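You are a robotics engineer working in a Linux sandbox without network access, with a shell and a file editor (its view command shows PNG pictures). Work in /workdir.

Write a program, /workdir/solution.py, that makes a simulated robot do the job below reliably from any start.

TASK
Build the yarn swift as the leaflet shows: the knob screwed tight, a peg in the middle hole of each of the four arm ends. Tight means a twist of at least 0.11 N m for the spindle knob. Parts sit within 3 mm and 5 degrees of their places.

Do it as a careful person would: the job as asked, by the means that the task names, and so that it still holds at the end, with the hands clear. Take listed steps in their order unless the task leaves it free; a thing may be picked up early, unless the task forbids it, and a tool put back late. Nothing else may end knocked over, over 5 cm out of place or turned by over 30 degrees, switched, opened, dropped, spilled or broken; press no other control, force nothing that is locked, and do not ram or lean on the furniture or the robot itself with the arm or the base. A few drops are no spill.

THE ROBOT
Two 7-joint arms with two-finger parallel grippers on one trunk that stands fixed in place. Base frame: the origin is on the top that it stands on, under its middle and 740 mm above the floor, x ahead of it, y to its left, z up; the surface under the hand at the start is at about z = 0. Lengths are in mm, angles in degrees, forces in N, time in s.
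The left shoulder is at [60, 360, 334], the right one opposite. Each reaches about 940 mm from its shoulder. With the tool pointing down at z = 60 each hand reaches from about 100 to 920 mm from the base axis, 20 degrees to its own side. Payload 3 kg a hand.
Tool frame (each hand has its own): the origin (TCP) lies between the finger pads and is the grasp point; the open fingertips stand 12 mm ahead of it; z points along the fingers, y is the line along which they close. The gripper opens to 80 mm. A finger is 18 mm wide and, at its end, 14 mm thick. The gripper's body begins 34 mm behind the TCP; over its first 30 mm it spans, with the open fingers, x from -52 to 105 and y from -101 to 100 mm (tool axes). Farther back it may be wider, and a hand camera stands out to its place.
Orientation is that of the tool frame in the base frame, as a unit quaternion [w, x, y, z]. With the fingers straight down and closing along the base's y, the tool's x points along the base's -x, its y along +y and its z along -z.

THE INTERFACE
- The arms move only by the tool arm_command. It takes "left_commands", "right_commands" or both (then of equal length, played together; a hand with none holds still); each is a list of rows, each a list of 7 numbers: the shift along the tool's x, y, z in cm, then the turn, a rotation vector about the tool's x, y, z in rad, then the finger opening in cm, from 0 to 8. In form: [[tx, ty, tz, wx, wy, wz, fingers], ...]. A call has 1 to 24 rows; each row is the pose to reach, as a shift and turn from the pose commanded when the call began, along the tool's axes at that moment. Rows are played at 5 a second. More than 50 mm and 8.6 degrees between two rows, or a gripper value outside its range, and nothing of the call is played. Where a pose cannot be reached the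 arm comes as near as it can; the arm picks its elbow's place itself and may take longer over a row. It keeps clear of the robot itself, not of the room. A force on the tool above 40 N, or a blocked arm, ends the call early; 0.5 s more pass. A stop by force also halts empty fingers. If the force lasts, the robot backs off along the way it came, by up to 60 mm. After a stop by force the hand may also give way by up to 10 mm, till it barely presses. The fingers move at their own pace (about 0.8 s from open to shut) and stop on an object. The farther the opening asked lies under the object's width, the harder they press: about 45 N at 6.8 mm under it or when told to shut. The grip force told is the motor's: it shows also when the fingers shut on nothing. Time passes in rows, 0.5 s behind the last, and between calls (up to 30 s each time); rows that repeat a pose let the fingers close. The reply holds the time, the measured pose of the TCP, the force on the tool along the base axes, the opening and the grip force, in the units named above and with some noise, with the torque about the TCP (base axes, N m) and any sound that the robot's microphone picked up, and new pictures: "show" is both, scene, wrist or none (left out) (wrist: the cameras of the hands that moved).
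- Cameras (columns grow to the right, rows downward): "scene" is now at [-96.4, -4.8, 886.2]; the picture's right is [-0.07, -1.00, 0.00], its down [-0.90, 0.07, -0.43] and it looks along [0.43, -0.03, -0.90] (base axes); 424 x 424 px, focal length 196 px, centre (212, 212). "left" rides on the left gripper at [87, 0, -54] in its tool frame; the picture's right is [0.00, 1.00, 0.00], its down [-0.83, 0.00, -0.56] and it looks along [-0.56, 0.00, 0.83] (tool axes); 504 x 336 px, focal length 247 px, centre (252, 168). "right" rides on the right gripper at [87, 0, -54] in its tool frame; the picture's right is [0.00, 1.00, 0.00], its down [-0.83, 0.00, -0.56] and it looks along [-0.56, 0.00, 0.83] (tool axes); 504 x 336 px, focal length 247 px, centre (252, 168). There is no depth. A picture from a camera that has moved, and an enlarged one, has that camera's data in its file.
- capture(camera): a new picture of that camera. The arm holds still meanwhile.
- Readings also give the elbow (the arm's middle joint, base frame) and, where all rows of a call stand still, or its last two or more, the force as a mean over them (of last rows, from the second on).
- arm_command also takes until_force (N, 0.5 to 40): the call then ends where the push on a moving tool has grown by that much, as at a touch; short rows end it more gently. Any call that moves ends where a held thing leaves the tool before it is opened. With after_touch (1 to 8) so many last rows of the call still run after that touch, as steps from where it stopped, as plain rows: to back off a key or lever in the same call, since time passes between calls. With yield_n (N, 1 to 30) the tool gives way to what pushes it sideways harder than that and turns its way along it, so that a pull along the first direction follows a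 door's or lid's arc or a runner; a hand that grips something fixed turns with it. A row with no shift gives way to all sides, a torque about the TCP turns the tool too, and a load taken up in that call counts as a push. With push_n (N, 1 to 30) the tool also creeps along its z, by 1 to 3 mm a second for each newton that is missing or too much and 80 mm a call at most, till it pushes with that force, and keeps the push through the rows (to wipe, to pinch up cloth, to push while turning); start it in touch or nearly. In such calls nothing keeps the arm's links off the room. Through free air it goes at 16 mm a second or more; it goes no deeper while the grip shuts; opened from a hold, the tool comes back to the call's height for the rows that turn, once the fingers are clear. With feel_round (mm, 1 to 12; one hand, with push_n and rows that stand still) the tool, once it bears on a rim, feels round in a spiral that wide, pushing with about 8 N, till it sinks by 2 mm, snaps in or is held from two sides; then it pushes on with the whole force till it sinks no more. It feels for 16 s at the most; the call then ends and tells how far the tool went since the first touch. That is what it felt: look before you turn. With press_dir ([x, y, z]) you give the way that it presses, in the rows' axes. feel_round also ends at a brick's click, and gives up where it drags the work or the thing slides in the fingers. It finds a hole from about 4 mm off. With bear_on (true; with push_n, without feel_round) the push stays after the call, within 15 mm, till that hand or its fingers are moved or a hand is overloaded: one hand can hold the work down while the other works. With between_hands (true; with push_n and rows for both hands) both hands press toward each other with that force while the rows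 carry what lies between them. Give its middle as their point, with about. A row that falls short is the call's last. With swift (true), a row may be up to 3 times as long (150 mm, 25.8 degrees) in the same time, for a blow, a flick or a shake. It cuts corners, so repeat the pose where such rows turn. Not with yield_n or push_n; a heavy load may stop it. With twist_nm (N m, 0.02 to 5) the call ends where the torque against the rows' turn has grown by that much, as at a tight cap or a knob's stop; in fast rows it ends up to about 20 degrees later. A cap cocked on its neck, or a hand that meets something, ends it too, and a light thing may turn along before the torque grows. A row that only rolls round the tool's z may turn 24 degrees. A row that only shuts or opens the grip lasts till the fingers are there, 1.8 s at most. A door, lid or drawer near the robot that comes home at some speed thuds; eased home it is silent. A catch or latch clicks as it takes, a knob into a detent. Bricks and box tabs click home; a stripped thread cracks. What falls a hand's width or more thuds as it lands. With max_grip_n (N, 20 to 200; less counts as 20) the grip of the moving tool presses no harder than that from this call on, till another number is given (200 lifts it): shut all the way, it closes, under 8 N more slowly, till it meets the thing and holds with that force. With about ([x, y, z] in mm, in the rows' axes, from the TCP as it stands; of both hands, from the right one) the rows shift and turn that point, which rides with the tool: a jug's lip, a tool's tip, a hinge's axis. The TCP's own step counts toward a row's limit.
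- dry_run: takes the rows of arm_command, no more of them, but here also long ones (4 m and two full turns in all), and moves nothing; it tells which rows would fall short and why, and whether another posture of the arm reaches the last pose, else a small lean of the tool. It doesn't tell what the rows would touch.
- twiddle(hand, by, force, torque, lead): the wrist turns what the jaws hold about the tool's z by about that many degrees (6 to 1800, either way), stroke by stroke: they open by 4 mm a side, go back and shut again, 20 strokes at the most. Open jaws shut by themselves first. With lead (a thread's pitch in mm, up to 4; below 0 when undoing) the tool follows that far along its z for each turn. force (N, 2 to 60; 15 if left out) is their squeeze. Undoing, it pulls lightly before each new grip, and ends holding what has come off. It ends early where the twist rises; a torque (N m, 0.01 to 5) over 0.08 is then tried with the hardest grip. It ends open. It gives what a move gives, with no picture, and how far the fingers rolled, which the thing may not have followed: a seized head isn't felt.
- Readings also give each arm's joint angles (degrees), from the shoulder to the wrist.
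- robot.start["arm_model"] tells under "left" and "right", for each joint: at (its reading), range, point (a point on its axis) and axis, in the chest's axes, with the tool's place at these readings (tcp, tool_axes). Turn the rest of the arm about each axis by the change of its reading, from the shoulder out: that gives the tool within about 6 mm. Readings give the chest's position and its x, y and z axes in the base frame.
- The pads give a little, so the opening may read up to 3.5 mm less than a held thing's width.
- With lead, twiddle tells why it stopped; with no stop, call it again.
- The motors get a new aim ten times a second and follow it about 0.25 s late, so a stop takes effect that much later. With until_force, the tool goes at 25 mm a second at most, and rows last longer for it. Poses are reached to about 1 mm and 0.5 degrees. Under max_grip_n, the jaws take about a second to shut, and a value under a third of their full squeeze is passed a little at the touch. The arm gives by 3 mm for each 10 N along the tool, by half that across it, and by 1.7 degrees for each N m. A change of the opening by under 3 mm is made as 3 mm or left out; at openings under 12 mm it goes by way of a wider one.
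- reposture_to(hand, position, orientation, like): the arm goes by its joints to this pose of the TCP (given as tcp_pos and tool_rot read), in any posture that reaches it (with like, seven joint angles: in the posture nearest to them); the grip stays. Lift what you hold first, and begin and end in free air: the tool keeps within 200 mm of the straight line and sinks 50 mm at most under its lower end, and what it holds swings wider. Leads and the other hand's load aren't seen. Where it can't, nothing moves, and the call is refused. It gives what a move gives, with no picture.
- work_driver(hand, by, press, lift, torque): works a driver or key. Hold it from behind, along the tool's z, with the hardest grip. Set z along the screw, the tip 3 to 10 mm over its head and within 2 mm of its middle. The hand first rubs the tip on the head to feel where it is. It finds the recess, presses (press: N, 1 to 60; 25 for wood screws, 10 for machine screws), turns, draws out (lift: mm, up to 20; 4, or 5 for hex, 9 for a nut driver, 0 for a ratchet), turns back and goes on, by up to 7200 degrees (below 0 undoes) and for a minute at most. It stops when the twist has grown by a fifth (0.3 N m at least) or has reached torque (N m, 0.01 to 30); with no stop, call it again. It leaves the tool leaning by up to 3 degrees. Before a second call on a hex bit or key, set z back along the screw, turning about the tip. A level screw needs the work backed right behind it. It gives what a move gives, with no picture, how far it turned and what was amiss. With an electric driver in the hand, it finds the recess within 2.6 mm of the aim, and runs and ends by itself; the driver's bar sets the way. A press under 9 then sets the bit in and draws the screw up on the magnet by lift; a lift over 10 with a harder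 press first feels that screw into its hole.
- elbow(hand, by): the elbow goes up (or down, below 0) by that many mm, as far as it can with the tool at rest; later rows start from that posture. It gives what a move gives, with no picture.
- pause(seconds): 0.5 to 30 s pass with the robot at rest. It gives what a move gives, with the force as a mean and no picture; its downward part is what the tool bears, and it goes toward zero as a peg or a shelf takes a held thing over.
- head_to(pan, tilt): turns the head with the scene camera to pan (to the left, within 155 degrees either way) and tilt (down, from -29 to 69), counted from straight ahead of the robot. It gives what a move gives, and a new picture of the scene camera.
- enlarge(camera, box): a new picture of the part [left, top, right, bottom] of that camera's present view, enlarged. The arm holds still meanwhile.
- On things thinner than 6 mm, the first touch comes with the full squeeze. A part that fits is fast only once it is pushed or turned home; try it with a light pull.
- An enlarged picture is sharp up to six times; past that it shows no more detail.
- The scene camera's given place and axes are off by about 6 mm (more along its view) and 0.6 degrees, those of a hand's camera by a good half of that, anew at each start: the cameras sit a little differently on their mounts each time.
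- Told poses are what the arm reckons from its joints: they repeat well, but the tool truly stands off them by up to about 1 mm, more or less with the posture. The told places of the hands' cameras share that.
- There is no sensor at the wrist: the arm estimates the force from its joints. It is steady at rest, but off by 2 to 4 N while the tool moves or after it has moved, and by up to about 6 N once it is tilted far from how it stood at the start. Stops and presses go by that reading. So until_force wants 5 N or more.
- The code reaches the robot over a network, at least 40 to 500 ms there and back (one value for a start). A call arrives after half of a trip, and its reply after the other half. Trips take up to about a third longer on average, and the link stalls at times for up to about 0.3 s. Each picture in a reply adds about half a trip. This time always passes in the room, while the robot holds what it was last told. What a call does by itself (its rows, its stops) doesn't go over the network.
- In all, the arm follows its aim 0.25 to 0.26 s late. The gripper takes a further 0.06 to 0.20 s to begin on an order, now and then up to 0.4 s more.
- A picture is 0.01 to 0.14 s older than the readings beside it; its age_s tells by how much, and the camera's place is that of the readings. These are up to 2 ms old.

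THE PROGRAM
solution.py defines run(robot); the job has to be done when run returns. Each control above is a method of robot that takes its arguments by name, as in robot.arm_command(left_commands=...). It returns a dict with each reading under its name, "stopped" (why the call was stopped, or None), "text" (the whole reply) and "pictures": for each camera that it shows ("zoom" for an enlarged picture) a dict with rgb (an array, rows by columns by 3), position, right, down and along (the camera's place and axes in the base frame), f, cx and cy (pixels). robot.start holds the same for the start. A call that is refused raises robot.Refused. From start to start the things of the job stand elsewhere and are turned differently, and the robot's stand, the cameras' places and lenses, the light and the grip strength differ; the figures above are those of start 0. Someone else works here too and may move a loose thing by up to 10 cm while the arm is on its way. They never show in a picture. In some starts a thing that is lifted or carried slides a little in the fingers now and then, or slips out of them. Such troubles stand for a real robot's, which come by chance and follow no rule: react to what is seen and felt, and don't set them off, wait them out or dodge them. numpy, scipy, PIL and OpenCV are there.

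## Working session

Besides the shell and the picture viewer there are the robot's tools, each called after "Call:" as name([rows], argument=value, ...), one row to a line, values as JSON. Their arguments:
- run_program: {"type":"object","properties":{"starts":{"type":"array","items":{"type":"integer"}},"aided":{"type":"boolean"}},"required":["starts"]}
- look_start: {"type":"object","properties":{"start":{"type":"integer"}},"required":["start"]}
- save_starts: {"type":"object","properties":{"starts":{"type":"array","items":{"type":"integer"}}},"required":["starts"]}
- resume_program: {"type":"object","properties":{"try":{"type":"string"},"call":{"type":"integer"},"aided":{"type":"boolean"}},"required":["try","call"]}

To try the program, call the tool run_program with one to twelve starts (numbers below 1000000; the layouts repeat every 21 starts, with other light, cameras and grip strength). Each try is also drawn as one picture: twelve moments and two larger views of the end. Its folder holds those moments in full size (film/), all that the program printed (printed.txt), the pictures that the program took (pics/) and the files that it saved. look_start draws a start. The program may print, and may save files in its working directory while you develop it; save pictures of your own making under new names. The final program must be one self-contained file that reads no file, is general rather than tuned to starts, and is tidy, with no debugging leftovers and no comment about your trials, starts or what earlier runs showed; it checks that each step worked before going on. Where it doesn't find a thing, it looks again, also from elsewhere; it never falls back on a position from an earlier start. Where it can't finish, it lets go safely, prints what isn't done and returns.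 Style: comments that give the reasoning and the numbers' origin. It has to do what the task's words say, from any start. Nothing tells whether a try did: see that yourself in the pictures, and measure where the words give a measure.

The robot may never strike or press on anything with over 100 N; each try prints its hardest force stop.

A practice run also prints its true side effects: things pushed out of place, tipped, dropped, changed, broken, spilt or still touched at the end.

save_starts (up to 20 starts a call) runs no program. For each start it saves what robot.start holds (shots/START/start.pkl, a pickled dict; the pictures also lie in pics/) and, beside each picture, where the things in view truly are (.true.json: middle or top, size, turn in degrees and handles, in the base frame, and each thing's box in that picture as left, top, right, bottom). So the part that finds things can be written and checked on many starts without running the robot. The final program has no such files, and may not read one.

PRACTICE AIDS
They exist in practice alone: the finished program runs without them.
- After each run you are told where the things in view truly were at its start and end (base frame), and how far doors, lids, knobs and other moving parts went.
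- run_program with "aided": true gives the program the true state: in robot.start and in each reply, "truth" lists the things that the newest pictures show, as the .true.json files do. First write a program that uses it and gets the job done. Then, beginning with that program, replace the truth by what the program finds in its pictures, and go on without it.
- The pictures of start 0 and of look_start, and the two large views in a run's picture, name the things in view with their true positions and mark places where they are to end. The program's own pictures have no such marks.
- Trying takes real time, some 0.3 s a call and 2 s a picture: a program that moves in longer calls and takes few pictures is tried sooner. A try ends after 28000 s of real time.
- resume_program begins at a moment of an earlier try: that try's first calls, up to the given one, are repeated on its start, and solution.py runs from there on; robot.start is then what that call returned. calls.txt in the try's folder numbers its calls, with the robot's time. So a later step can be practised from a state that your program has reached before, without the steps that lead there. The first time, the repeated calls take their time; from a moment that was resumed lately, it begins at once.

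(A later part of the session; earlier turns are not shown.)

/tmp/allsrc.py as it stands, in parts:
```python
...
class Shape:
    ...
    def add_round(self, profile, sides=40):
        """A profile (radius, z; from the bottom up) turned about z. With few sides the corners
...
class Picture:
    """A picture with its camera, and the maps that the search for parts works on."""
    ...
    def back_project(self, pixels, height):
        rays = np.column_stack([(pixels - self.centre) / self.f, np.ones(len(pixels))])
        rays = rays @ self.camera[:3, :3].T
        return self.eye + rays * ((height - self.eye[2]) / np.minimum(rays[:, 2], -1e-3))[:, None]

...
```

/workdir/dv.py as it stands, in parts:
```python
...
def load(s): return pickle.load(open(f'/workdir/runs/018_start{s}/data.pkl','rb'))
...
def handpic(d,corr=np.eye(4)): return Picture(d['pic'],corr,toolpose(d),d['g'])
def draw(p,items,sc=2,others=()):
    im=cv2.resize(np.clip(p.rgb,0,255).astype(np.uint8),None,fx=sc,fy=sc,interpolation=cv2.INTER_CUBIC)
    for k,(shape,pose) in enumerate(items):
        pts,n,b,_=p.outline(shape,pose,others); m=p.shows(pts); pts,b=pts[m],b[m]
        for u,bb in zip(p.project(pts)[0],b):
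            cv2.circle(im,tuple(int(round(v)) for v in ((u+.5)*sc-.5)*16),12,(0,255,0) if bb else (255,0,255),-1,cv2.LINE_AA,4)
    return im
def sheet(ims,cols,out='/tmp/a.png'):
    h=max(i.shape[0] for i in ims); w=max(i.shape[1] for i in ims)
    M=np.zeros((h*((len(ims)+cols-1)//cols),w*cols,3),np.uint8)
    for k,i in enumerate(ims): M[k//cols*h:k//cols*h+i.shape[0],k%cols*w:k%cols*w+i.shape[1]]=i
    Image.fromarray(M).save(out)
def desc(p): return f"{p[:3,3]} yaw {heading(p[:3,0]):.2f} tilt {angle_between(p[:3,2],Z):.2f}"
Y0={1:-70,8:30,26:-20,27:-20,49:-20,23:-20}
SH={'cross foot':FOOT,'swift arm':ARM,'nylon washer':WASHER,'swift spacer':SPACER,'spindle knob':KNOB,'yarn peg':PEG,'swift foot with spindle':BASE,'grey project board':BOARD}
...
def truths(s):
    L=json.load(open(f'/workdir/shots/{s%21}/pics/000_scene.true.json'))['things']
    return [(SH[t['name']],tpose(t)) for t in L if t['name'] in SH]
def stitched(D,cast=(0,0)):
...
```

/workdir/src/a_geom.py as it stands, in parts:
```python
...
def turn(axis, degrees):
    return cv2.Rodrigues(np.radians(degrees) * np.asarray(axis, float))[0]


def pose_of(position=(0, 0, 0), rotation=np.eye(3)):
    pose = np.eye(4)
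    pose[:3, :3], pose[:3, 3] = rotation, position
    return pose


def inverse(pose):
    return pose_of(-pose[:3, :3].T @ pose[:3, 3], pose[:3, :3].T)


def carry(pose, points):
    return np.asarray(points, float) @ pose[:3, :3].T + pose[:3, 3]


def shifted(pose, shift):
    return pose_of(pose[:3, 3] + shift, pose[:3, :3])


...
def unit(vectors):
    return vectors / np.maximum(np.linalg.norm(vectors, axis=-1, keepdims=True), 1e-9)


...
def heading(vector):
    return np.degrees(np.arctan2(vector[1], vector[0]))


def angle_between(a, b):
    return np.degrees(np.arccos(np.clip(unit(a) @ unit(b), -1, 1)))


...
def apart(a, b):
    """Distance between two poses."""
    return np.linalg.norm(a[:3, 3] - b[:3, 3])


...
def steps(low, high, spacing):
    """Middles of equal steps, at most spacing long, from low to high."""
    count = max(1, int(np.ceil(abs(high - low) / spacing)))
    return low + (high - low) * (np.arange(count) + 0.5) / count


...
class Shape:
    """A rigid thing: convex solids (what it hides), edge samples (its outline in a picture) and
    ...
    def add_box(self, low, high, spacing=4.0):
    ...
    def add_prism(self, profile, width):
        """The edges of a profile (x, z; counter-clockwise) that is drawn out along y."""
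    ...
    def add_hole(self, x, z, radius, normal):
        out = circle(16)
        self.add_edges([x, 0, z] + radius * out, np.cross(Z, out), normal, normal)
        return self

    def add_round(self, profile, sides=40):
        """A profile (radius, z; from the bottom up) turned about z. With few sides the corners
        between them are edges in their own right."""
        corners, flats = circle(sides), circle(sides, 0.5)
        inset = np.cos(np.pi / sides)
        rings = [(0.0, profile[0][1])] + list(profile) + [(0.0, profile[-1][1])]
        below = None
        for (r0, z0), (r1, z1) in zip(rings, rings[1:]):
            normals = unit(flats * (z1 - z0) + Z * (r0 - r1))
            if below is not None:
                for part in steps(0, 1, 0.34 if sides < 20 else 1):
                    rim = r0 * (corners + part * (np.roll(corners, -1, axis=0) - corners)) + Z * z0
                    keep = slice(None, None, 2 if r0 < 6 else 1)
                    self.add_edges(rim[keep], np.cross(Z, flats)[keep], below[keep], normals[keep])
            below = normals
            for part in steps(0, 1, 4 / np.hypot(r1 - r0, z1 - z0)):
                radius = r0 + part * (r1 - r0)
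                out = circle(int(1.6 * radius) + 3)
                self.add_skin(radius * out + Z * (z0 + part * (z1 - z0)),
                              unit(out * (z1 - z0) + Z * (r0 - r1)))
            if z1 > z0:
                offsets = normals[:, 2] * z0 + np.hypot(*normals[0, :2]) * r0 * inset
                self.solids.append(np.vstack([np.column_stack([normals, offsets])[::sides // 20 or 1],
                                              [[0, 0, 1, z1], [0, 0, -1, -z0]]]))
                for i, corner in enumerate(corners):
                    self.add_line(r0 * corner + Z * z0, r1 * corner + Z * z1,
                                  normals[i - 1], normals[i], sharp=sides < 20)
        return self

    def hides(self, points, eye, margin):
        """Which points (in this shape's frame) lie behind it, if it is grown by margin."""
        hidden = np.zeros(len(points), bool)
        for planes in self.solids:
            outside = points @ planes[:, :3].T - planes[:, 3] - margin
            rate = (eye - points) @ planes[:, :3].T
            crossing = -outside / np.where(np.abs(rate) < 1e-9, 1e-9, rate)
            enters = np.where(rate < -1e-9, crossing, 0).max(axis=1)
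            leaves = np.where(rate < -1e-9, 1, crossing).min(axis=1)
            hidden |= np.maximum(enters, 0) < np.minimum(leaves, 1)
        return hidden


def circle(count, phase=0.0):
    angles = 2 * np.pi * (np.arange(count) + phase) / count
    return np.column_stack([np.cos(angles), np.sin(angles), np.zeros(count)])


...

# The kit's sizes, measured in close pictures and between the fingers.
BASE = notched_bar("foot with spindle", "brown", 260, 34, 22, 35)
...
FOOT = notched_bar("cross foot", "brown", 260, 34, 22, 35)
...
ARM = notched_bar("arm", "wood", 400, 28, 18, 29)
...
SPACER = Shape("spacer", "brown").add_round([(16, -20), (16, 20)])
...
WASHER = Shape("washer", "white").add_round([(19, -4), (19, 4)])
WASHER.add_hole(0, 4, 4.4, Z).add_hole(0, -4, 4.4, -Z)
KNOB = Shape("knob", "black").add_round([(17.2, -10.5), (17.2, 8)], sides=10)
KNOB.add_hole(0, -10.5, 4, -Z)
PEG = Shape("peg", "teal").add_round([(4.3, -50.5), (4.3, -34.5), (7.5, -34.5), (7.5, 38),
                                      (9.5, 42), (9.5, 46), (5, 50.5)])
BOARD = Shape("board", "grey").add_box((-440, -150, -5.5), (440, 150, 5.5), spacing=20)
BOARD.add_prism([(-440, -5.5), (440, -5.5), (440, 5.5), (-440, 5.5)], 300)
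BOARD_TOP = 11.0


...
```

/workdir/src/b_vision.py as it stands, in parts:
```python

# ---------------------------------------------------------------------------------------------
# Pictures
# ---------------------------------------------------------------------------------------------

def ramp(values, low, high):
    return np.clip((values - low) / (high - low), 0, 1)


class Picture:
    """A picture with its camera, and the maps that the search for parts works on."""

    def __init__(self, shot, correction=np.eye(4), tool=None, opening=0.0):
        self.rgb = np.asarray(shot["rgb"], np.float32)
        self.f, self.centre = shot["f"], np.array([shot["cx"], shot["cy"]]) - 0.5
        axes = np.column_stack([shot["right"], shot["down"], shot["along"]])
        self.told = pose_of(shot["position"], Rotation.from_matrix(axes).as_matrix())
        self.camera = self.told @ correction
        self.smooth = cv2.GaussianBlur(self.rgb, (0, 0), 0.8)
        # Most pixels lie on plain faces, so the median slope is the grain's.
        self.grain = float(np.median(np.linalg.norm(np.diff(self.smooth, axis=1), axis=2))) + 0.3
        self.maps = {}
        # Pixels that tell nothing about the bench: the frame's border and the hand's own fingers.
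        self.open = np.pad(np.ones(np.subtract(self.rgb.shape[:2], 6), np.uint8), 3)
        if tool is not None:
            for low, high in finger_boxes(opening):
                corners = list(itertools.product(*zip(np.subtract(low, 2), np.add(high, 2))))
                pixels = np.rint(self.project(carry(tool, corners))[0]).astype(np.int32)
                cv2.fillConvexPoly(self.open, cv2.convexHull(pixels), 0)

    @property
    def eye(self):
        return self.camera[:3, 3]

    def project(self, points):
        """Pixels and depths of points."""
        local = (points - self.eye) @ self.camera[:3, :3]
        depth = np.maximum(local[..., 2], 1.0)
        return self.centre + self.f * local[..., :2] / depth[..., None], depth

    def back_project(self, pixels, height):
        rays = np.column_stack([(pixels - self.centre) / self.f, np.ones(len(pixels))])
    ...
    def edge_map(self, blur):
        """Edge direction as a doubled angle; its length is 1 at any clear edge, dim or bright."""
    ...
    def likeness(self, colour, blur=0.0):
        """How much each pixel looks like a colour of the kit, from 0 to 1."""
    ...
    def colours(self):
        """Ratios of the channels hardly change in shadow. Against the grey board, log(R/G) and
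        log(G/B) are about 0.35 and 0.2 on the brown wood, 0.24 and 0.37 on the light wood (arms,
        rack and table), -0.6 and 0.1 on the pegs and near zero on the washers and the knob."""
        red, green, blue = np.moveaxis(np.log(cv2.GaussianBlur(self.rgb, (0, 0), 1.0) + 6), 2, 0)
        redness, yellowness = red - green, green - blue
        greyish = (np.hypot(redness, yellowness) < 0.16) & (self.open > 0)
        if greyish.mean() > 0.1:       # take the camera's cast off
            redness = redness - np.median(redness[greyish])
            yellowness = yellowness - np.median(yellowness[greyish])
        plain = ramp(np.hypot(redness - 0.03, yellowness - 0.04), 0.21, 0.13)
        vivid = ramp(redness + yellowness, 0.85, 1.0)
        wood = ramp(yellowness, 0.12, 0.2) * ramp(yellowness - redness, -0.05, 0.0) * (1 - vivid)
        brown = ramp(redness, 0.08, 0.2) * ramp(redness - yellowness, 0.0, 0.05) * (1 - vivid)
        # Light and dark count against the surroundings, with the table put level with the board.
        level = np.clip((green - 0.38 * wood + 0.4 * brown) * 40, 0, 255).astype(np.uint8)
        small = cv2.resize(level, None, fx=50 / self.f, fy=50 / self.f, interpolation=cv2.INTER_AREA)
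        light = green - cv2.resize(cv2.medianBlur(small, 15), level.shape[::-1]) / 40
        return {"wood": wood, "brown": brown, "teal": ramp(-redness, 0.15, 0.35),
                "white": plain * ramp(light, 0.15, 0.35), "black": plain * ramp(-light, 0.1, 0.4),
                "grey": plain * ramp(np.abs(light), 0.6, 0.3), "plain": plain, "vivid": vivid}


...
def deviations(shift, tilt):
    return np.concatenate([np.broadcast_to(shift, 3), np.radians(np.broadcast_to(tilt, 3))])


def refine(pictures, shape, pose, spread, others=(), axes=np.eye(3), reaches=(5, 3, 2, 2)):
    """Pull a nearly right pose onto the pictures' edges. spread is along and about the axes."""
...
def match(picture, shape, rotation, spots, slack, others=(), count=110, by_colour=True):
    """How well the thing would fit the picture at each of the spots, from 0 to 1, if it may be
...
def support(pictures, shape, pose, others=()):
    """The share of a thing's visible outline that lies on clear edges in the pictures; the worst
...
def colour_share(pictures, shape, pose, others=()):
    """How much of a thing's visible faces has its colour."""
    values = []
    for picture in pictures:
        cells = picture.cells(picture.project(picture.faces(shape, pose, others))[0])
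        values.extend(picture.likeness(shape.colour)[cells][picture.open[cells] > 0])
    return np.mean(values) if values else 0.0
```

```bash
cd /workdir; python3 - <<'E'
s=open('src/a_geom.py').read()
s=s.replace('''BOARD = Shape("board", "grey").add_box((-440, -150, -5.5), (440, 150, 5.5), spacing=20)
BOARD.add_prism([(-440, -5.5), (440, -5.5), (440, 5.5), (-440, 5.5)], 300)
BOARD_TOP = 11.0
''','''BOARD = block("board", "plain", 880, 300, 11, spacing=20)
RACK = block("peg rack", "wood", 226, 30, 20, spacing=4)
LEAFLET = block("leaflet", "plain", 420, 3, 304, spacing=6)      # the panel of its stand
BOARD_TOP = 11.0

# How a thing can lie: its rotation, the height of its middle over the ground, and after how much
# of a turn about the vertical it looks the same (0: always). The usual way comes first.
UPRIGHT, FLIPPED, SIDEWAYS = np.eye(3), turn(X, 180), turn(X, 90)
RESTS = {
    BOARD: [(UPRIGHT, 5.5, 180)],
    RACK: [(UPRIGHT, 10, 180)],
    LEAFLET: [(turn(X, 29.5), 133, 360)],
    BASE: [(UPRIGHT, 11, 180)],
    FOOT: [(FLIPPED, 11, 180), (UPRIGHT, 11, 180), (SIDEWAYS, 17, 360)],
    ARM: [(UPRIGHT, 9, 180), (FLIPPED, 9, 180), (SIDEWAYS, 14, 360)],
    SPACER: [(UPRIGHT, 20, 0), (SIDEWAYS, 16, 180)],
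    WASHER: [(UPRIGHT, 4, 0)],
    KNOB: [(UPRIGHT, 10.5, 36), (FLIPPED, 10, 36), (SIDEWAYS, 16.4, 360)],
    PEG: [(UPRIGHT, 54.5, 0), (SIDEWAYS, 8.5, 360)],      # upright, it stands in the rack
}
''')
s=s.replace('''# The kit's sizes''','''def block(name, colour, length, width, height, spacing):
    l, w, h = length / 2, width / 2, height / 2
    box = Shape(name, colour).add_box((-l, -w, -h), (l, w, h), spacing)
    return box.add_prism([(-l, -h), (l, -h), (l, h), (-l, h)], width)


# The kit's sizes''')
s=s.replace('''    def hides(self''','''    def depth_inside(self, points):
        """How deep points (in this shape's frame) lie in it; negative outside."""
        return np.max([np.min(planes[:, 3] - points @ planes[:, :3].T, axis=1)
                       for planes in self.solids], axis=0)

    def hides(self''')
open('src/a_geom.py','w').write(s)
v=open('src/b_vision.py').read()
v=v.replace('''"white": plain * ramp(light, 0.15, 0.35), "black": plain * ramp(-light, 0.1, 0.4),
                "grey": plain * ramp(np.abs(light), 0.6, 0.3), "plain": plain, "vivid": vivid}''','''"white": plain * ramp(light, 0.15, 0.35), "black": plain * ramp(-light, 0.05, 0.3),
                "plain": plain, "vivid": vivid}''')
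v+='''

def quality(pictures, shape, pose, others=()):
    """From 0 to 1: a thing that truly is there gets 0.7 or more, a wrong guess under 0.5."""
    colour = min(1.0, 1.6 * colour_share(pictures, shape, pose, others))
    return support(pictures, shape, pose, others) * colour


def grid(*axes):
    return np.stack(np.meshgrid(*axes, indexing="ij"), -1).reshape(-1, len(axes))


def span(half, spacing):
    count = int(round(half / spacing))
    return spacing * np.arange(-count, count + 1)


def yaw_step(shape, rotation, slack):
    """The turn about the vertical that moves a thing's ends by twice the slack."""
    radius = np.hypot(*(shape.skin[:, :3] @ rotation.T)[:, :2].T).max()
    return np.degrees(2 * slack / radius)


def home_in(pictures, shape, pose, within, slack, others=(), turning=1.0, height=1.0):
    """Fit a thing that lies flat within some mm of a pose, first on a grid and then by its edges.
    turning scales the search in yaw; height is the doubt about its height."""
    spots = pose[:3, 3] + grid(span(within, 1.4 * slack), span(within, 1.4 * slack), [0])
    step = min(yaw_step(shape, pose[:3, :3], slack), 9)
    best = -1, pose
    for yaw in span(min(turning * yaw_step(shape, pose[:3, :3], within) / 2, 18), step):
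        rotation = turn(Z, yaw) @ pose[:3, :3]
        scores = sum(match(p, shape, rotation, spots, slack, others) for p in pictures)
        best = max(best, (scores.max(), pose_of(spots[scores.argmax()], rotation)), key=first)
    spread = deviations((8, 8, height), (0.3 * height, 0.3 * height, 5 if turning else 0))
    return refine(pictures, shape, best[1], spread, others)


def first(pair):
    return pair[0]


def candidates(picture, shape, rest, places, slack):
    """The likeliest poses, best first, of a thing that lies in one way on one of the places
    (points on the ground, 2 * slack apart)."""
    rotation, height, period = rest
    spots = places + Z * height
    pixels, depth = picture.project(spots)
    cells = picture.cells(pixels)
    blur = float(np.ceil(6 * picture.f / np.median(depth)))
    likely = (picture.open[cells] > 0) & (picture.likeness(shape.colour, blur)[cells] > 0.25)
    if shape.colour == "wood":      # the table has this colour too, but no edges
        busy = cv2.GaussianBlur(np.linalg.norm(picture.edge_map(1.0), axis=2), (0, 0), 2 * blur)
        likely &= busy[cells] > 0.12
    spots = spots[likely]
    yaws = steps(0, period, min(yaw_step(shape, rotation, slack), 18)) if period else [0]
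    patches = np.floor(spots[:, :2] / (0.3 * np.median(depth))) @ [1, 1000]
    found = []
    for patch, yaw in itertools.product(np.unique(patches), yaws):
        group, turned = spots[patches == patch], turn(Z, yaw) @ rotation
        scores = match(picture, shape, turned, group, slack, count=70)
        found += [(scores[i], pose_of(group[i], turned)) for i in np.argsort(-scores)[:12]]
    kept = []
    for score, pose in sorted(found, key=first, reverse=True):
        if score > 0.12 and len(kept) < 12 and all(apart(pose, other) > 4 * slack for other in kept):
            kept.append(pose)
    return kept
'''
open('src/b_vision.py','w').write(v)
open('src/c_bench.py','w').write('''

# ---------------------------------------------------------------------------------------------
# What is on the bench
# ---------------------------------------------------------------------------------------------

BENCH_X, BENCH_Y = (130, 750), (-720, 720)      # as much of the table as the hands can work on
FOUND = 0.6                                     # the least quality that counts as a sighting


class Thing:
    def __init__(self, shape, pose):
        self.shape, self.pose = shape, pose
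        self.mounted = False

    def __iter__(self):
        return iter((self.shape, self.pose))

    @property
    def position(self):
        return self.pose[:3, 3]


class Bench:
    """The things as they were last seen."""

    def __init__(self):
        self.board = None
        self.things = []
        self.clutter = np.zeros((0, 3))      # the top of whatever else lies there

    def loose(self, shape):
        return [thing for thing in self.things if thing.shape is shape and not thing.mounted]

    def besides(self, *these):
        return [thing for thing in self.things if thing not in these]

    def on_board(self, points, margin=0.0):
        """Which points are over the board, by at least margin from its edge."""
        if self.board is None:
            return np.zeros(len(points), bool)
        return np.all(np.abs(carry(inverse(self.board), points)[:, :2]) < np.array([440, 150]) - margin, axis=1)

    def ground(self, points):
        return BOARD_TOP * self.on_board(points)

    def places(self, spacing, around=None, within=0.0):
        """Points on the ground: all over the bench, or within some mm of a point."""
        points = grid(np.arange(*BENCH_X, spacing), np.arange(*BENCH_Y, spacing), [0.0])
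        if around is not None:
            points = points[np.hypot(*(points - around)[:, :2].T) < within]
        return points + np.outer(self.ground(points), Z)

    def is_free(self, shape, pose, others):
        """Two things can't be in one place."""
        core = carry(pose, 0.8 * shape.skin[::3, :3])
        for other, where in others:
            if np.mean(other.depth_inside(carry(inverse(where), core)) > -2) > 0.3:
                return False
        return True

    def lie(self, pictures, shape, pose, others, within, height):
        """Fit a thing near a pose. A bar's outline is much the same on any of its faces, so each
        is tried. Returns the quality and the pose."""
        poses = [home_in(pictures, shape, pose, within, max(1.5, within / 6), others,
                         0 if is_round(shape, pose) else 1, height)]
        if shape in (FOOT, ARM):
            middle, yaw = poses[0][:3, 3], heading(poses[0][:3, 0])
            floor = middle[2] - (np.abs(poses[0][2, 1:3]) @ shape.skin[:, 1:3].max(axis=0))
            for rotation, over, period in RESTS[shape]:
                for extra in range(0, period, 180):
                    guess = pose_of([*middle[:2], floor + over], turn(Z, yaw + extra) @ rotation)
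                    poses.append(home_in(pictures, shape, guess, 4, 1.5, others, 0.5, height))
        return max(((quality(pictures, shape, p, others), p) for p in poses), key=first)

    def search(self, picture, shape, count, others, around=None, within=0.0, height=1.0):
        """Up to count poses of things of a shape in a picture, each with its quality."""
        slack = 8.0 if shape in (BOARD, LEAFLET) else 3.5
        places, found = self.places(2 * slack, around, within), []
        for rest in RESTS[shape][:1 if shape in (FOOT, ARM) else None]:
            for pose in candidates(picture, shape, rest, places, slack)[:count + 4]:
                known = list(others) + [(shape, p) for _, p in found]
                if not self.is_free(shape, pose, known):
                    continue
                score, pose = self.lie([picture], shape, pose, known, 2.5 * slack, height)
                if score > FOUND and self.is_free(shape, pose, known):
                    found.append((score, pose))
                if sum(score > 0.8 for score, _ in found) >= count:
                    return sorted(found, key=first, reverse=True)[:count]
        return sorted(found, key=first, reverse=True)[:count]


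def is_round(shape, pose):
    """Whether a thing looks the same however it is turned about the vertical."""
    return shape in (SPACER, WASHER, PEG) and abs(pose[2, 2]) > 0.9
''')
E
cat > t7.py <<'E'
from dv import *
import builtins
for s in Y0:
    D=load(s); p=stitched(D); W=truths(s); b=Bench(); t0=time.time(); out=[]
    for shape,n in ((BOARD,1),(LEAFLET,1),(BASE,1),(PEG,4),(RACK,1),(FOOT,1),(ARM,2),(SPACER,1),(WASHER,2),(KNOB,1)):
        t=time.time(); F=b.search(p,shape,n,b.things,height=4)
        for q,T in F:
            if shape is BOARD: b.board=T
            else: b.things.append(Thing(shape,T))
            c=[w[1] for w in W if w[0] is shape]; e=min(c,key=lambda w:apart(w,T)) if c else T
            out.append(f"{shape.name[:5]} {q:.2f} {apart(e,T):.0f}mm {angle_between(e[:3,2],T[:3,2]):.0f}")
        out.append(f"[{len(F)}/{n} {time.time()-t:.1f}s]")
    print(s,' '.join(out))
E
python3 t7.py
```

```text
1 board 0.73 19mm 1 [1/1 2.0s] leafl 0.90 0mm 0 [1/1 1.8s] foot  0.91 18mm 0 [1/1 0.8s] peg 0.82 17mm 0 peg 0.81 17mm 0 peg 0.80 17mm 1 peg 0.78 17mm 1 [4/4 0.5s] peg r 0.80 0mm 0 [1/1 3.6s] cross 0.89 18mm 1 [1/1 0.8s] arm 0.95 18mm 0 [1/2 7.1s] space 0.95 16mm 0 [1/1 0.0s] washe 0.87 18mm 0 washe 0.86 17mm 0 [2/2 0.1s] [0/1 0.7s]
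8 board 0.84 11mm 0 [1/1 2.0s] leafl 0.73 0mm 0 [1/1 1.7s] foot  0.90 11mm 0 [1/1 1.4s] peg 0.83 11mm 0 peg 0.82 11mm 0 peg 0.80 11mm 0 peg 0.79 12mm 0 [4/4 0.6s] peg r 0.84 0mm 0 [1/1 3.8s] cross 0.92 11mm 1 [1/1 1.3s] arm 0.93 13mm 1 [1/2 7.2s] space 0.95 13mm 1 [1/1 0.0s] washe 0.91 12mm 0 [1/2 0.1s] knob 0.65 11mm 0 [1/1 0.7s]
26 board 0.80 8mm 0 [1/1 1.9s] leafl 0.97 0mm 0 [1/1 1.7s] foot  0.89 6mm 1 [1/1 1.4s] peg 0.83 6mm 0 peg 0.82 6mm 0 peg 0.79 7mm 0 peg 0.77 7mm 0 [4/4 0.6s] peg r 0.83 0mm 0 [1/1 3.4s] cross 0.92 7mm 0 [1/1 1.2s] arm 0.91 5mm 1 [1/2 6.1s] space 0.96 8mm 0 [1/1 0.0s] washe 0.94 8mm 0 washe 0.92 8mm 0 [2/2 0.1s] knob 0.61 7mm 0 [1/1 0.6s]
27 board 0.77 3mm 1 [1/1 2.0s] leafl 0.88 0mm 0 [1/1 1.7s] foot  0.87 3mm 0 [1/1 1.3s] peg 0.77 1mm 0 peg 0.77 2mm 1 peg 0.73 4mm 0 peg 0.71 3mm 1 [4/4 0.6s] peg r 0.81 0mm 0 [1/1 3.4s] cross 0.88 5mm 1 [1/1 1.2s] arm 0.88 10mm 1 arm 0.83 4mm 1 [2/2 7.1s] space 0.89 5mm 0 [1/1 0.0s] washe 0.87 5mm 0 washe 0.86 3mm 0 [2/2 0.1s] [0/1 0.8s]
49 board 0.84 7mm 0 [1/1 2.1s] leafl 0.88 0mm 0 [1/1 1.8s] foot  0.92 8mm 0 [1/1 1.4s] peg 0.84 8mm 1 peg 0.80 9mm 0 peg 0.78 9mm 0 peg 0.75 9mm 0 [4/4 0.6s] peg r 0.90 0mm 0 [1/1 3.6s] cross 0.93 7mm 0 [1/1 1.3s] arm 0.95 8mm 1 arm 0.91 9mm 1 [2/2 6.5s] space 0.96 11mm 1 [1/1 0.0s] washe 0.93 8mm 0 washe 0.86 9mm 0 [2/2 0.1s] knob 0.62 8mm 0 [1/1 0.6s]
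23 board 0.78 7mm 0 [1/1 1.8s] leafl 0.93 0mm 0 [1/1 1.5s] foot  0.89 8mm 0 [1/1 1.3s] peg 0.80 5mm 0 peg 0.80 5mm 1 peg 0.78 4mm 1 peg 0.77 5mm 0 [4/4 0.5s] peg r 0.81 0mm 0 [1/1 3.1s] cross 0.91 12mm 0 [1/1 1.2s] arm 0.90 10mm 0 [1/2 5.8s] space 0.93 11mm 1 [1/1 0.0s] washe 0.86 8mm 0 washe 0.81 5mm 0 [2/2 0.1s] knob 0.61 4mm 0 [1/1 0.6s]
```

```bash
cd /workdir; cat >> dv.py <<'E'
def filepic(path,corr=np.eye(4)):
    j=json.load(open(path+'.json')); j['rgb']=np.array(Image.open(path+'.png').convert('RGB')); return Picture(j,corr)
E
cat > t8.py <<'E'
from dv import *
p=filepic('runs/005_start0/pics/053_zoom'); q=filepic('runs/005_start0/pics/048_zoom')
res=[]
for rb in (14,15,16,17.2):
  for zt in (5,6,7,8,9,10.5):
    K=Shape('k','black').add_round([(rb,-10.5),(17.2,zt)],sides=10)
    T=home_in([p],K,pose_of((515,280,21.5),turn(Z,90)),10,1.0,height=5); T=refine([p],K,T,deviations(5,(1,1,5)),reaches=(10,6,3,2))
    res.append((round(support([p],K,T),2),rb,zt,K,T))
res.sort(key=first,reverse=True); print([r[:3] for r in res[:6]],desc(res[0][4]))
K,T=res[0][3:]
p.rgb=np.clip(p.rgb*2,0,255); ims=[draw(p,[(K,T)],1.5)]
p2=filepic('runs/015_start0/pics/211_left'); ims.append(cv2.resize(np.clip(p2.rgb[220:320,50:200]*2,0,255).astype(np.uint8),None,fx=5,fy=5,interpolation=cv2.INTER_CUBIC))
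D=load(27); p=stitched(D); u=p.project(np.array([515,280,22.]))[0].astype(int); ims.append(cv2.resize(np.clip(p.rgb[u[1]-30:u[1]+30,u[0]-45:u[0]+45]*2,0,255).astype(np.uint8),None,fx=8,fy=8,interpolation=cv2.INTER_CUBIC))
CAL=pickle.load(open('cal.pkl','rb')); d=[d for d in load(8) if 'pegs' in d['lab']][0]; p=handpic(d,CAL[8,'left']);u=p.project(np.array([515,330,22.]))[0].astype(int); ims.append(cv2.resize(np.clip(p.rgb[u[1]-30:u[1]+30,u[0]-45:u[0]+45]*2,0,255).astype(np.uint8),None,fx=8,fy=8,interpolation=cv2.INTER_CUBIC))
sheet(ims,2)
D=load(1); p=stitched(D); b=Bench(); b.board=[w for w in truths(1) if w[0] is BOARD][0][1]
for T in candidates(p,ARM,RESTS[ARM][0],b.places(7),3.5)[:7]:
    print(desc(T),match(p,ARM,T[:3,:3],T[None,:3,3],3.5), b.lie([p],ARM,T,[],9,4)[0])
E
python3 t8.py
```

```text
[(np.float64(0.69), 17.2, 6), (np.float64(0.67), 17.2, 7), (np.float64(0.66), 17.2, 5), (np.float64(0.66), 17.2, 8), (np.float64(0.65), 17.2, 9), (np.float64(0.64), 17.2, 10.5)] [516.05 283.11  19.52] yaw 108.51 tilt 0.83
[606. 176.  20.] yaw 91.00 tilt 0.00 [0.56] 0.8582580596259045
[ 634. -300.   20.] yaw 75.00 tilt 0.00 [0.52] 0.9466586919622133
[606. 148.  20.] yaw 91.00 tilt 0.00 [0.48] 0.5823772795776077
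[606. 211.  20.] yaw 89.00 tilt 0.00 [0.41] 0.5623392208909087
[613. 162.  20.] yaw 91.00 tilt 0.00 [0.37] 0.8530060065511672
[ 627. -328.   20.] yaw 75.00 tilt 0.00 [0.4] 0.6929656756002317
[676. -90.   9.] yaw 89.00 tilt 0.00 [0.31] 0.3889016040775307
```

View /tmp/a.png

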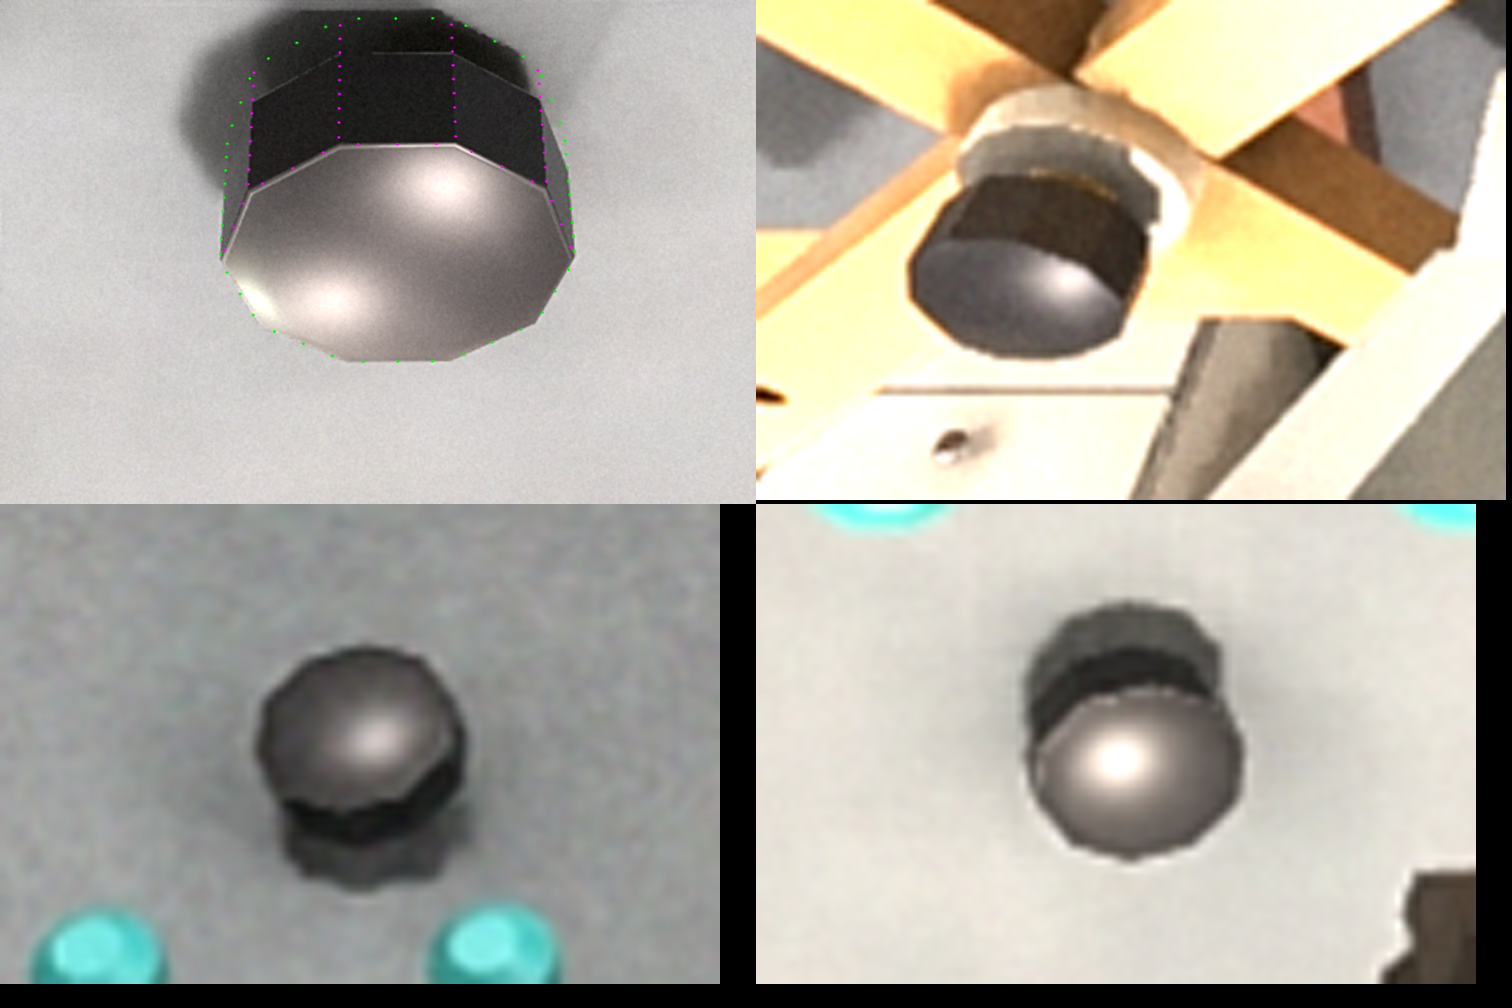

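```bash
cd /workdir; cat > t8.py <<'E'
from dv import *
p=filepic('runs/005_start0/pics/053_zoom')
res=[]
for r in (16.8,17,17.2):
  for zb in (-3,-2.5,-2,-1.5,-1,-.5,0):
    K=Shape('k','black').add_round([(r,zb),(r,10.5)],sides=10)
    T=home_in([p],K,pose_of((515,280,18),turn(Z,108)),6,1.0,height=5); T=refine([p],K,T,deviations(5,(1,1,5)),reaches=(10,6,3,2))
    res.append((round(support([p],K,T),2),r,zb,T[2,3].round(1)))
res.sort(key=first,reverse=True); print(res[:5])
D=load(1); p=stitched(D); b=Bench()
for shape,n in ((BOARD,1),(LEAFLET,1),(BASE,1),(PEG,4),(RACK,1),(FOOT,1)):
    for q,T in b.search(p,shape,n,b.things,height=4):
        if shape is BOARD: b.board=T
        else: b.things.append(Thing(shape,T))
for T in candidates(p,ARM,RESTS[ARM][0],b.places(7),3.5)[:4]:
    print(desc(T),b.is_free(ARM,T,b.things), b.lie([p],ARM,T,b.things,8.75,4)[0])
E
python3 t8.py
```

```text
[(np.float64(0.82), 16.8, -1, np.float64(18.0)), (np.float64(0.82), 17, -1, np.float64(16.4)), (np.float64(0.82), 17.2, -1, np.float64(15.0)), (np.float64(0.81), 16.8, -0.5, np.float64(18.1)), (np.float64(0.81), 17, -1.5, np.float64(16.4))]
[606. 176.  20.] yaw 91.00 tilt 0.00 False 0.8656880118154336
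[ 634. -300.   20.] yaw 75.00 tilt 0.00 True 0.9466586919622133
[606. 148.  20.] yaw 91.00 tilt 0.00 False 0.5330722000820756
[606. 211.  20.] yaw 89.00 tilt 0.00 False 0.5817261923957043
```

```bash
cd /workdir; python3 - <<'E'
s=open('src/a_geom.py').read()
s=s.replace('''KNOB = Shape("knob", "black").add_round([(17.2, -10.5), (17.2, 8)], sides=10)
KNOB.add_hole(0, -10.5, 4, -Z)''','''KNOB = Shape("knob", "black").add_round([(17, -1), (17, 10.5)], sides=10)
KNOB.add_round([(9.5, -10.5), (9.5, -1)]).add_hole(0, -10.5, 4, -Z)''')
s=s.replace("normals[i - 1], normals[i], sharp=sides < 20)","normals[i - 1], normals[i], sharp=False)")
s=s.replace('''        """A profile (radius, z; from the bottom up) turned about z. With few sides the corners
        between them are edges in their own right."""''','''        """A profile (radius, z; from the bottom up) turned about z, with so many sides."""''')
s=s.replace("for part in steps(0, 1, 0.34 if sides < 20 else 1):","for part in steps(0, 1, sides / 40):")
s=s.replace("(FLIPPED, 10, 36), (SIDEWAYS, 16.4, 360)","(FLIPPED, 10.5, 36), (SIDEWAYS, 16.2, 360)")
open('src/a_geom.py','w').write(s)
c=open('src/c_bench.py').read()
i=c.index('    def search(self')
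c=c[:i]+'''    def lean(self, pictures, shape, pose, others):
        """Fit a thing that may be propped up on the board's edge or on another thing."""
        if shape in (FOOT, ARM, PEG):
            along = pose[:3, 2 if shape is PEG else 0]
            tilts = [turn(unit(np.cross(along, Z)), a) for a in (-18, -11, -5, 5, 11, 18)]
            tilts += [turn(along, a) for a in (-25, 25)]
        else:
            tilts = [turn(axis, a) for axis in circle(8) for a in (18, 36)]
        fits = []
        for tilt, lift in [(tilt, 0) for tilt in tilts] + [(np.eye(3), 10), (np.eye(3), 21)]:
            guess = pose_of(pose[:3, 3], tilt @ pose[:3, :3])
            points = carry(guess, shape.skin[:, :3])
            lowest = points[points[:, 2].argmin()][None]
            guess = shifted(guess, Z * (self.ground(lowest)[0] + lift - lowest[0, 2]))
            spots = guess[:3, 3] + grid(span(12, 3), span(12, 3), [0])
            scores = sum(match(p, shape, guess[:3, :3], spots, 2, others) for p in pictures)
            fits.append((scores.max(), pose_of(spots[scores.argmax()], guess[:3, :3])))
        poses = [refine(pictures, shape, guess, deviations((8, 8, 4), 12), others,
                        reaches=(8, 5, 4, 3, 2, 2))
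                 for _, guess in sorted(fits, key=first, reverse=True)[:4]]
        return max(((quality(pictures, shape, p, others), p) for p in poses), key=first)

    def search(self, picture, shape, count, others, around=None, within=0.0, height=1.0):
        """Up to count poses of things of a shape in a picture, each with its quality."""
        slack = 8.0 if shape in (BOARD, LEAFLET) else 3.5
        places, found, doubtful = self.places(2 * slack, around, within), [], []

        def known():
            return list(others) + [(shape, pose) for _, pose in found]

        def offer(score, pose):
            if score > FOUND and self.is_free(shape, pose, known()):
                found.append((score, pose))
            else:
                doubtful.append((score, pose))

        for rest in RESTS[shape][:1 if shape in (FOOT, ARM) else None]:
            for pose in candidates(picture, shape, rest, places, slack)[:count + 4]:
                if sum(score > 0.75 for score, _ in found) < count and self.is_free(shape, pose, known()):
                    offer(*self.lie([picture], shape, pose, known(), 2.5 * slack, height))
        for score, pose in sorted(doubtful, key=first, reverse=True)[:3]:
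            if len(found) < count and score > 0.25 and self.is_free(shape, pose, known()):
                offer(*self.lean([picture], shape, pose, known()))
        return sorted(found, key=first, reverse=True)[:count]


'''+c[c.index('def is_round'):]
open('src/c_bench.py','w').write(c)
E
sed -i 's/(PEG,4),(RACK,1),(FOOT,1),(ARM,2)/(FOOT,1),(ARM,2),(PEG,4),(RACK,1)/; s/F=b.search(p,shape,n,b.things,height=4)/F=b.search(p,shape,n,b.things,*((np.mean([t.position for t in b.loose(PEG)],0),120) if shape is RACK else ()),height=4)/' t7.py; python3 t7.py
cat > t9.py <<'E'
from dv import *
CAL=pickle.load(open('cal.pkl','rb'))
for s in Y0:
    D=load(s); W=truths(s); b=Bench(); b.board=[w for w in W if w[0] is BOARD][0][1]; out=[]
    for d in D:
        if not d['lab'].startswith('hover') or 'pegs' in d['lab']: continue
        S=SH[d['lab'][6:]]; p=handpic(d,CAL[s,d['h']]); c=p.back_project(p.centre[None],15)[0]
        T=min([w[1] for w in W if w[0] is S],key=lambda w:np.linalg.norm(w[:3,3]-c)); O=[w for w in W if w[1] is not T and w[0] is not BOARD]
        t=time.time(); F=b.search(p,S,1,O,c,130)
        out.append(f"{S.name[:5]} "+(f"{F[0][0]:.2f} {(F[0][1][:3,3]-T[:3,3]).round(1)} {angle_between(F[0][1][:3,2],T[:3,2]):.0f}" if F else 'NONE')+f" {time.time()-t:.1f}s")
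    print(s,' | '.join(out))
E
python3 t9.py
```

```text
1 board 0.73 19mm 1 [1/1 1.8s] leafl 0.90 0mm 0 [1/1 1.7s] foot  0.91 18mm 0 [1/1 0.7s] cross 0.89 18mm 1 [1/1 0.6s] arm 0.95 18mm 0 arm 0.86 20mm 0 [2/2 6.7s] peg 0.82 17mm 0 peg 0.81 17mm 0 peg 0.80 17mm 1 peg 0.78 17mm 1 [4/4 0.2s] peg r 0.89 0mm 0 [1/1 0.3s] space 0.95 16mm 0 [1/1 0.1s] washe 0.87 18mm 0 washe 0.86 17mm 0 [2/2 0.1s] knob 0.79 19mm 0 [1/1 0.3s]
8 board 0.84 11mm 0 [1/1 1.9s] leafl 0.73 0mm 0 [1/1 1.7s] foot  0.90 11mm 0 [1/1 1.3s] cross 0.92 11mm 1 [1/1 1.1s] arm 0.93 13mm 1 arm 0.87 12mm 1 [2/2 6.3s] peg 0.83 11mm 0 peg 0.82 11mm 0 peg 0.80 11mm 0 peg 0.79 12mm 0 [4/4 0.2s] peg r 0.93 0mm 0 [1/1 0.3s] space 0.95 13mm 1 [1/1 0.2s] washe 0.95 13mm 28 washe 0.91 12mm 0 [2/2 0.2s] knob 0.65 10mm 0 [1/1 0.7s]
26 board 0.80 8mm 0 [1/1 1.9s] leafl 0.97 0mm 0 [1/1 1.7s] foot  0.89 6mm 1 [1/1 1.3s] cross 0.92 7mm 0 [1/1 1.1s] arm 0.91 5mm 1 arm 0.87 6mm 0 [2/2 5.8s] peg 0.83 6mm 0 peg 0.82 6mm 0 peg 0.79 7mm 0 peg 0.77 7mm 0 [4/4 0.2s] peg r 0.88 0mm 0 [1/1 0.3s] space 0.96 8mm 0 [1/1 0.2s] washe 0.94 8mm 0 washe 0.92 8mm 0 [2/2 0.1s] knob 0.65 19mm 0 [1/1 0.7s]
27 board 0.77 3mm 1 [1/1 1.8s] leafl 0.88 0mm 0 [1/1 1.6s] foot  0.87 3mm 0 [1/1 1.2s] cross 0.88 5mm 1 [1/1 1.0s] arm 0.88 10mm 1 arm 0.83 4mm 1 [2/2 5.9s] peg 0.77 1mm 0 peg 0.77 2mm 1 peg 0.73 4mm 0 peg 0.71 3mm 1 [4/4 0.6s] peg r 0.81 0mm 0 [1/1 0.3s] space 0.89 5mm 0 [1/1 0.2s] washe 0.87 5mm 0 washe 0.86 3mm 0 [2/2 0.1s] knob 0.67 10mm 1 [1/1 0.6s]
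49 board 0.84 7mm 0 [1/1 2.0s] leafl 0.88 0mm 0 [1/1 1.8s] foot  0.92 8mm 0 [1/1 1.4s] cross 0.93 7mm 0 [1/1 1.2s] arm 0.95 8mm 1 arm 0.91 9mm 1 [2/2 6.5s] peg 0.84 8mm 1 peg 0.80 9mm 0 peg 0.78 9mm 0 peg 0.75 9mm 0 [4/4 0.6s] peg r 0.90 0mm 0 [1/1 0.2s] space 0.96 11mm 1 [1/1 0.2s] washe 0.93 8mm 0 washe 0.86 9mm 0 [2/2 0.1s] knob 0.69 8mm 1 [1/1 0.6s]
23 board 0.78 7mm 0 [1/1 1.9s] leafl 0.93 0mm 0 [1/1 1.7s] foot  0.89 8mm 0 [1/1 1.4s] cross 0.91 12mm 0 [1/1 1.1s] arm 0.90 10mm 0 arm 0.83 5mm 0 [2/2 6.2s] peg 0.80 5mm 0 peg 0.80 5mm 1 peg 0.78 4mm 1 peg 0.77 5mm 0 [4/4 0.2s] peg r 0.86 0mm 0 [1/1 0.3s] space 0.93 11mm 1 [1/1 0.2s] washe 0.86 8mm 0 washe 0.81 5mm 0 [2/2 0.1s] knob 0.92 3mm 0 [1/1 0.3s]
1 cross 0.97 [-0.1  0.2  0.4] 0 0.6s | space 0.90 [-0.6  0.4 -0.2] 0 0.1s | arm 0.97 [-0.3  0.3  1.1] 180 1.2s | washe 0.97 [-0.1  0.5  0.8] 0 0.0s | washe 0.97 [0.  0.1 0.8] 0 0.0s | arm 0.99 [0.2 0.3 0.3] 0 1.1s | knob 0.82 [-0.6  0.6 -0.4] 0 0.1s
8 cross 0.95 [-0.2  0.1 -1.1] 0 0.6s | space 0.83 [-0.4  0.1 -0.5] 0 0.1s | arm 0.96 [-0.3 -0.   0.1] 0 1.1s | washe 0.96 [-0.   0.   0.4] 0 0.0s | arm 0.79 [ -0.2 -29.6   0.8] 0 1.2s | washe 0.64 [ 0.1 -0.4 -8.4] 0 0.0s | knob 0.82 [-0.6  0.3 -0.6] 0 0.2s
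26 cross 0.95 [-1.1  0.  -0.2] 0 0.6s | space 0.82 [-0.8 -0.3 -0.3] 0 0.1s | arm 0.68 [ 9.2 58.4 -0.2] 180 1.2s | washe 0.97 [-0.7 -0.3  0.5] 0 0.0s | arm 0.73 [-0.7 31.4  0.4] 0 1.2s | knob 0.77 [-1.5  0.1 -0.6] 0 0.2s
27 cross 0.93 [-0.3 -0.1  0.5] 0 0.6s | space 0.81 [-0.6  0.1 -0.3] 0 0.1s | arm 0.98 [-0.4  0.3  0.7] 180 1.2s | washe 0.98 [-0.3  0.2  0.4] 0 0.0s | arm 0.80 [-0.3 30.1  0.8] 0 1.2s | washe 0.99 [-0.9 -0.4 -0.1] 0 0.0s
49 cross 0.92 [0.3 1.1 0.5] 0 0.6s | space 0.79 [ 0.1  0.9 -0.3] 0 0.1s | arm 0.83 [ -1.  -28.9   0.5] 180 1.0s | washe 0.93 [0.2 1.3 1.1] 0 0.0s | arm 0.76 [-0.3 30.6  0.7] 0 1.2s | washe 0.92 [-0.6  0.3  0.8] 0 0.0s | knob 0.84 [-0.9  0.6 -0.8] 0 0.1s
23 cross 0.96 [ 0.3 -0.1  1. ] 0 0.6s | space 0.85 [ 0.3 -0.  -0.4] 0 0.1s | arm 0.98 [0.4 0.2 1.6] 180 1.2s | washe 0.99 [ 0.4 -0.   0.6] 0 0.0s | arm 0.78 [ 0.2 30.3  0.8] 0 1.2s | washe 0.80 [ 0.  -0.5  0.3] 0 0.0s | knob 0.82 [ 0.1 -0.1 -0.8] 0 0.2s
```

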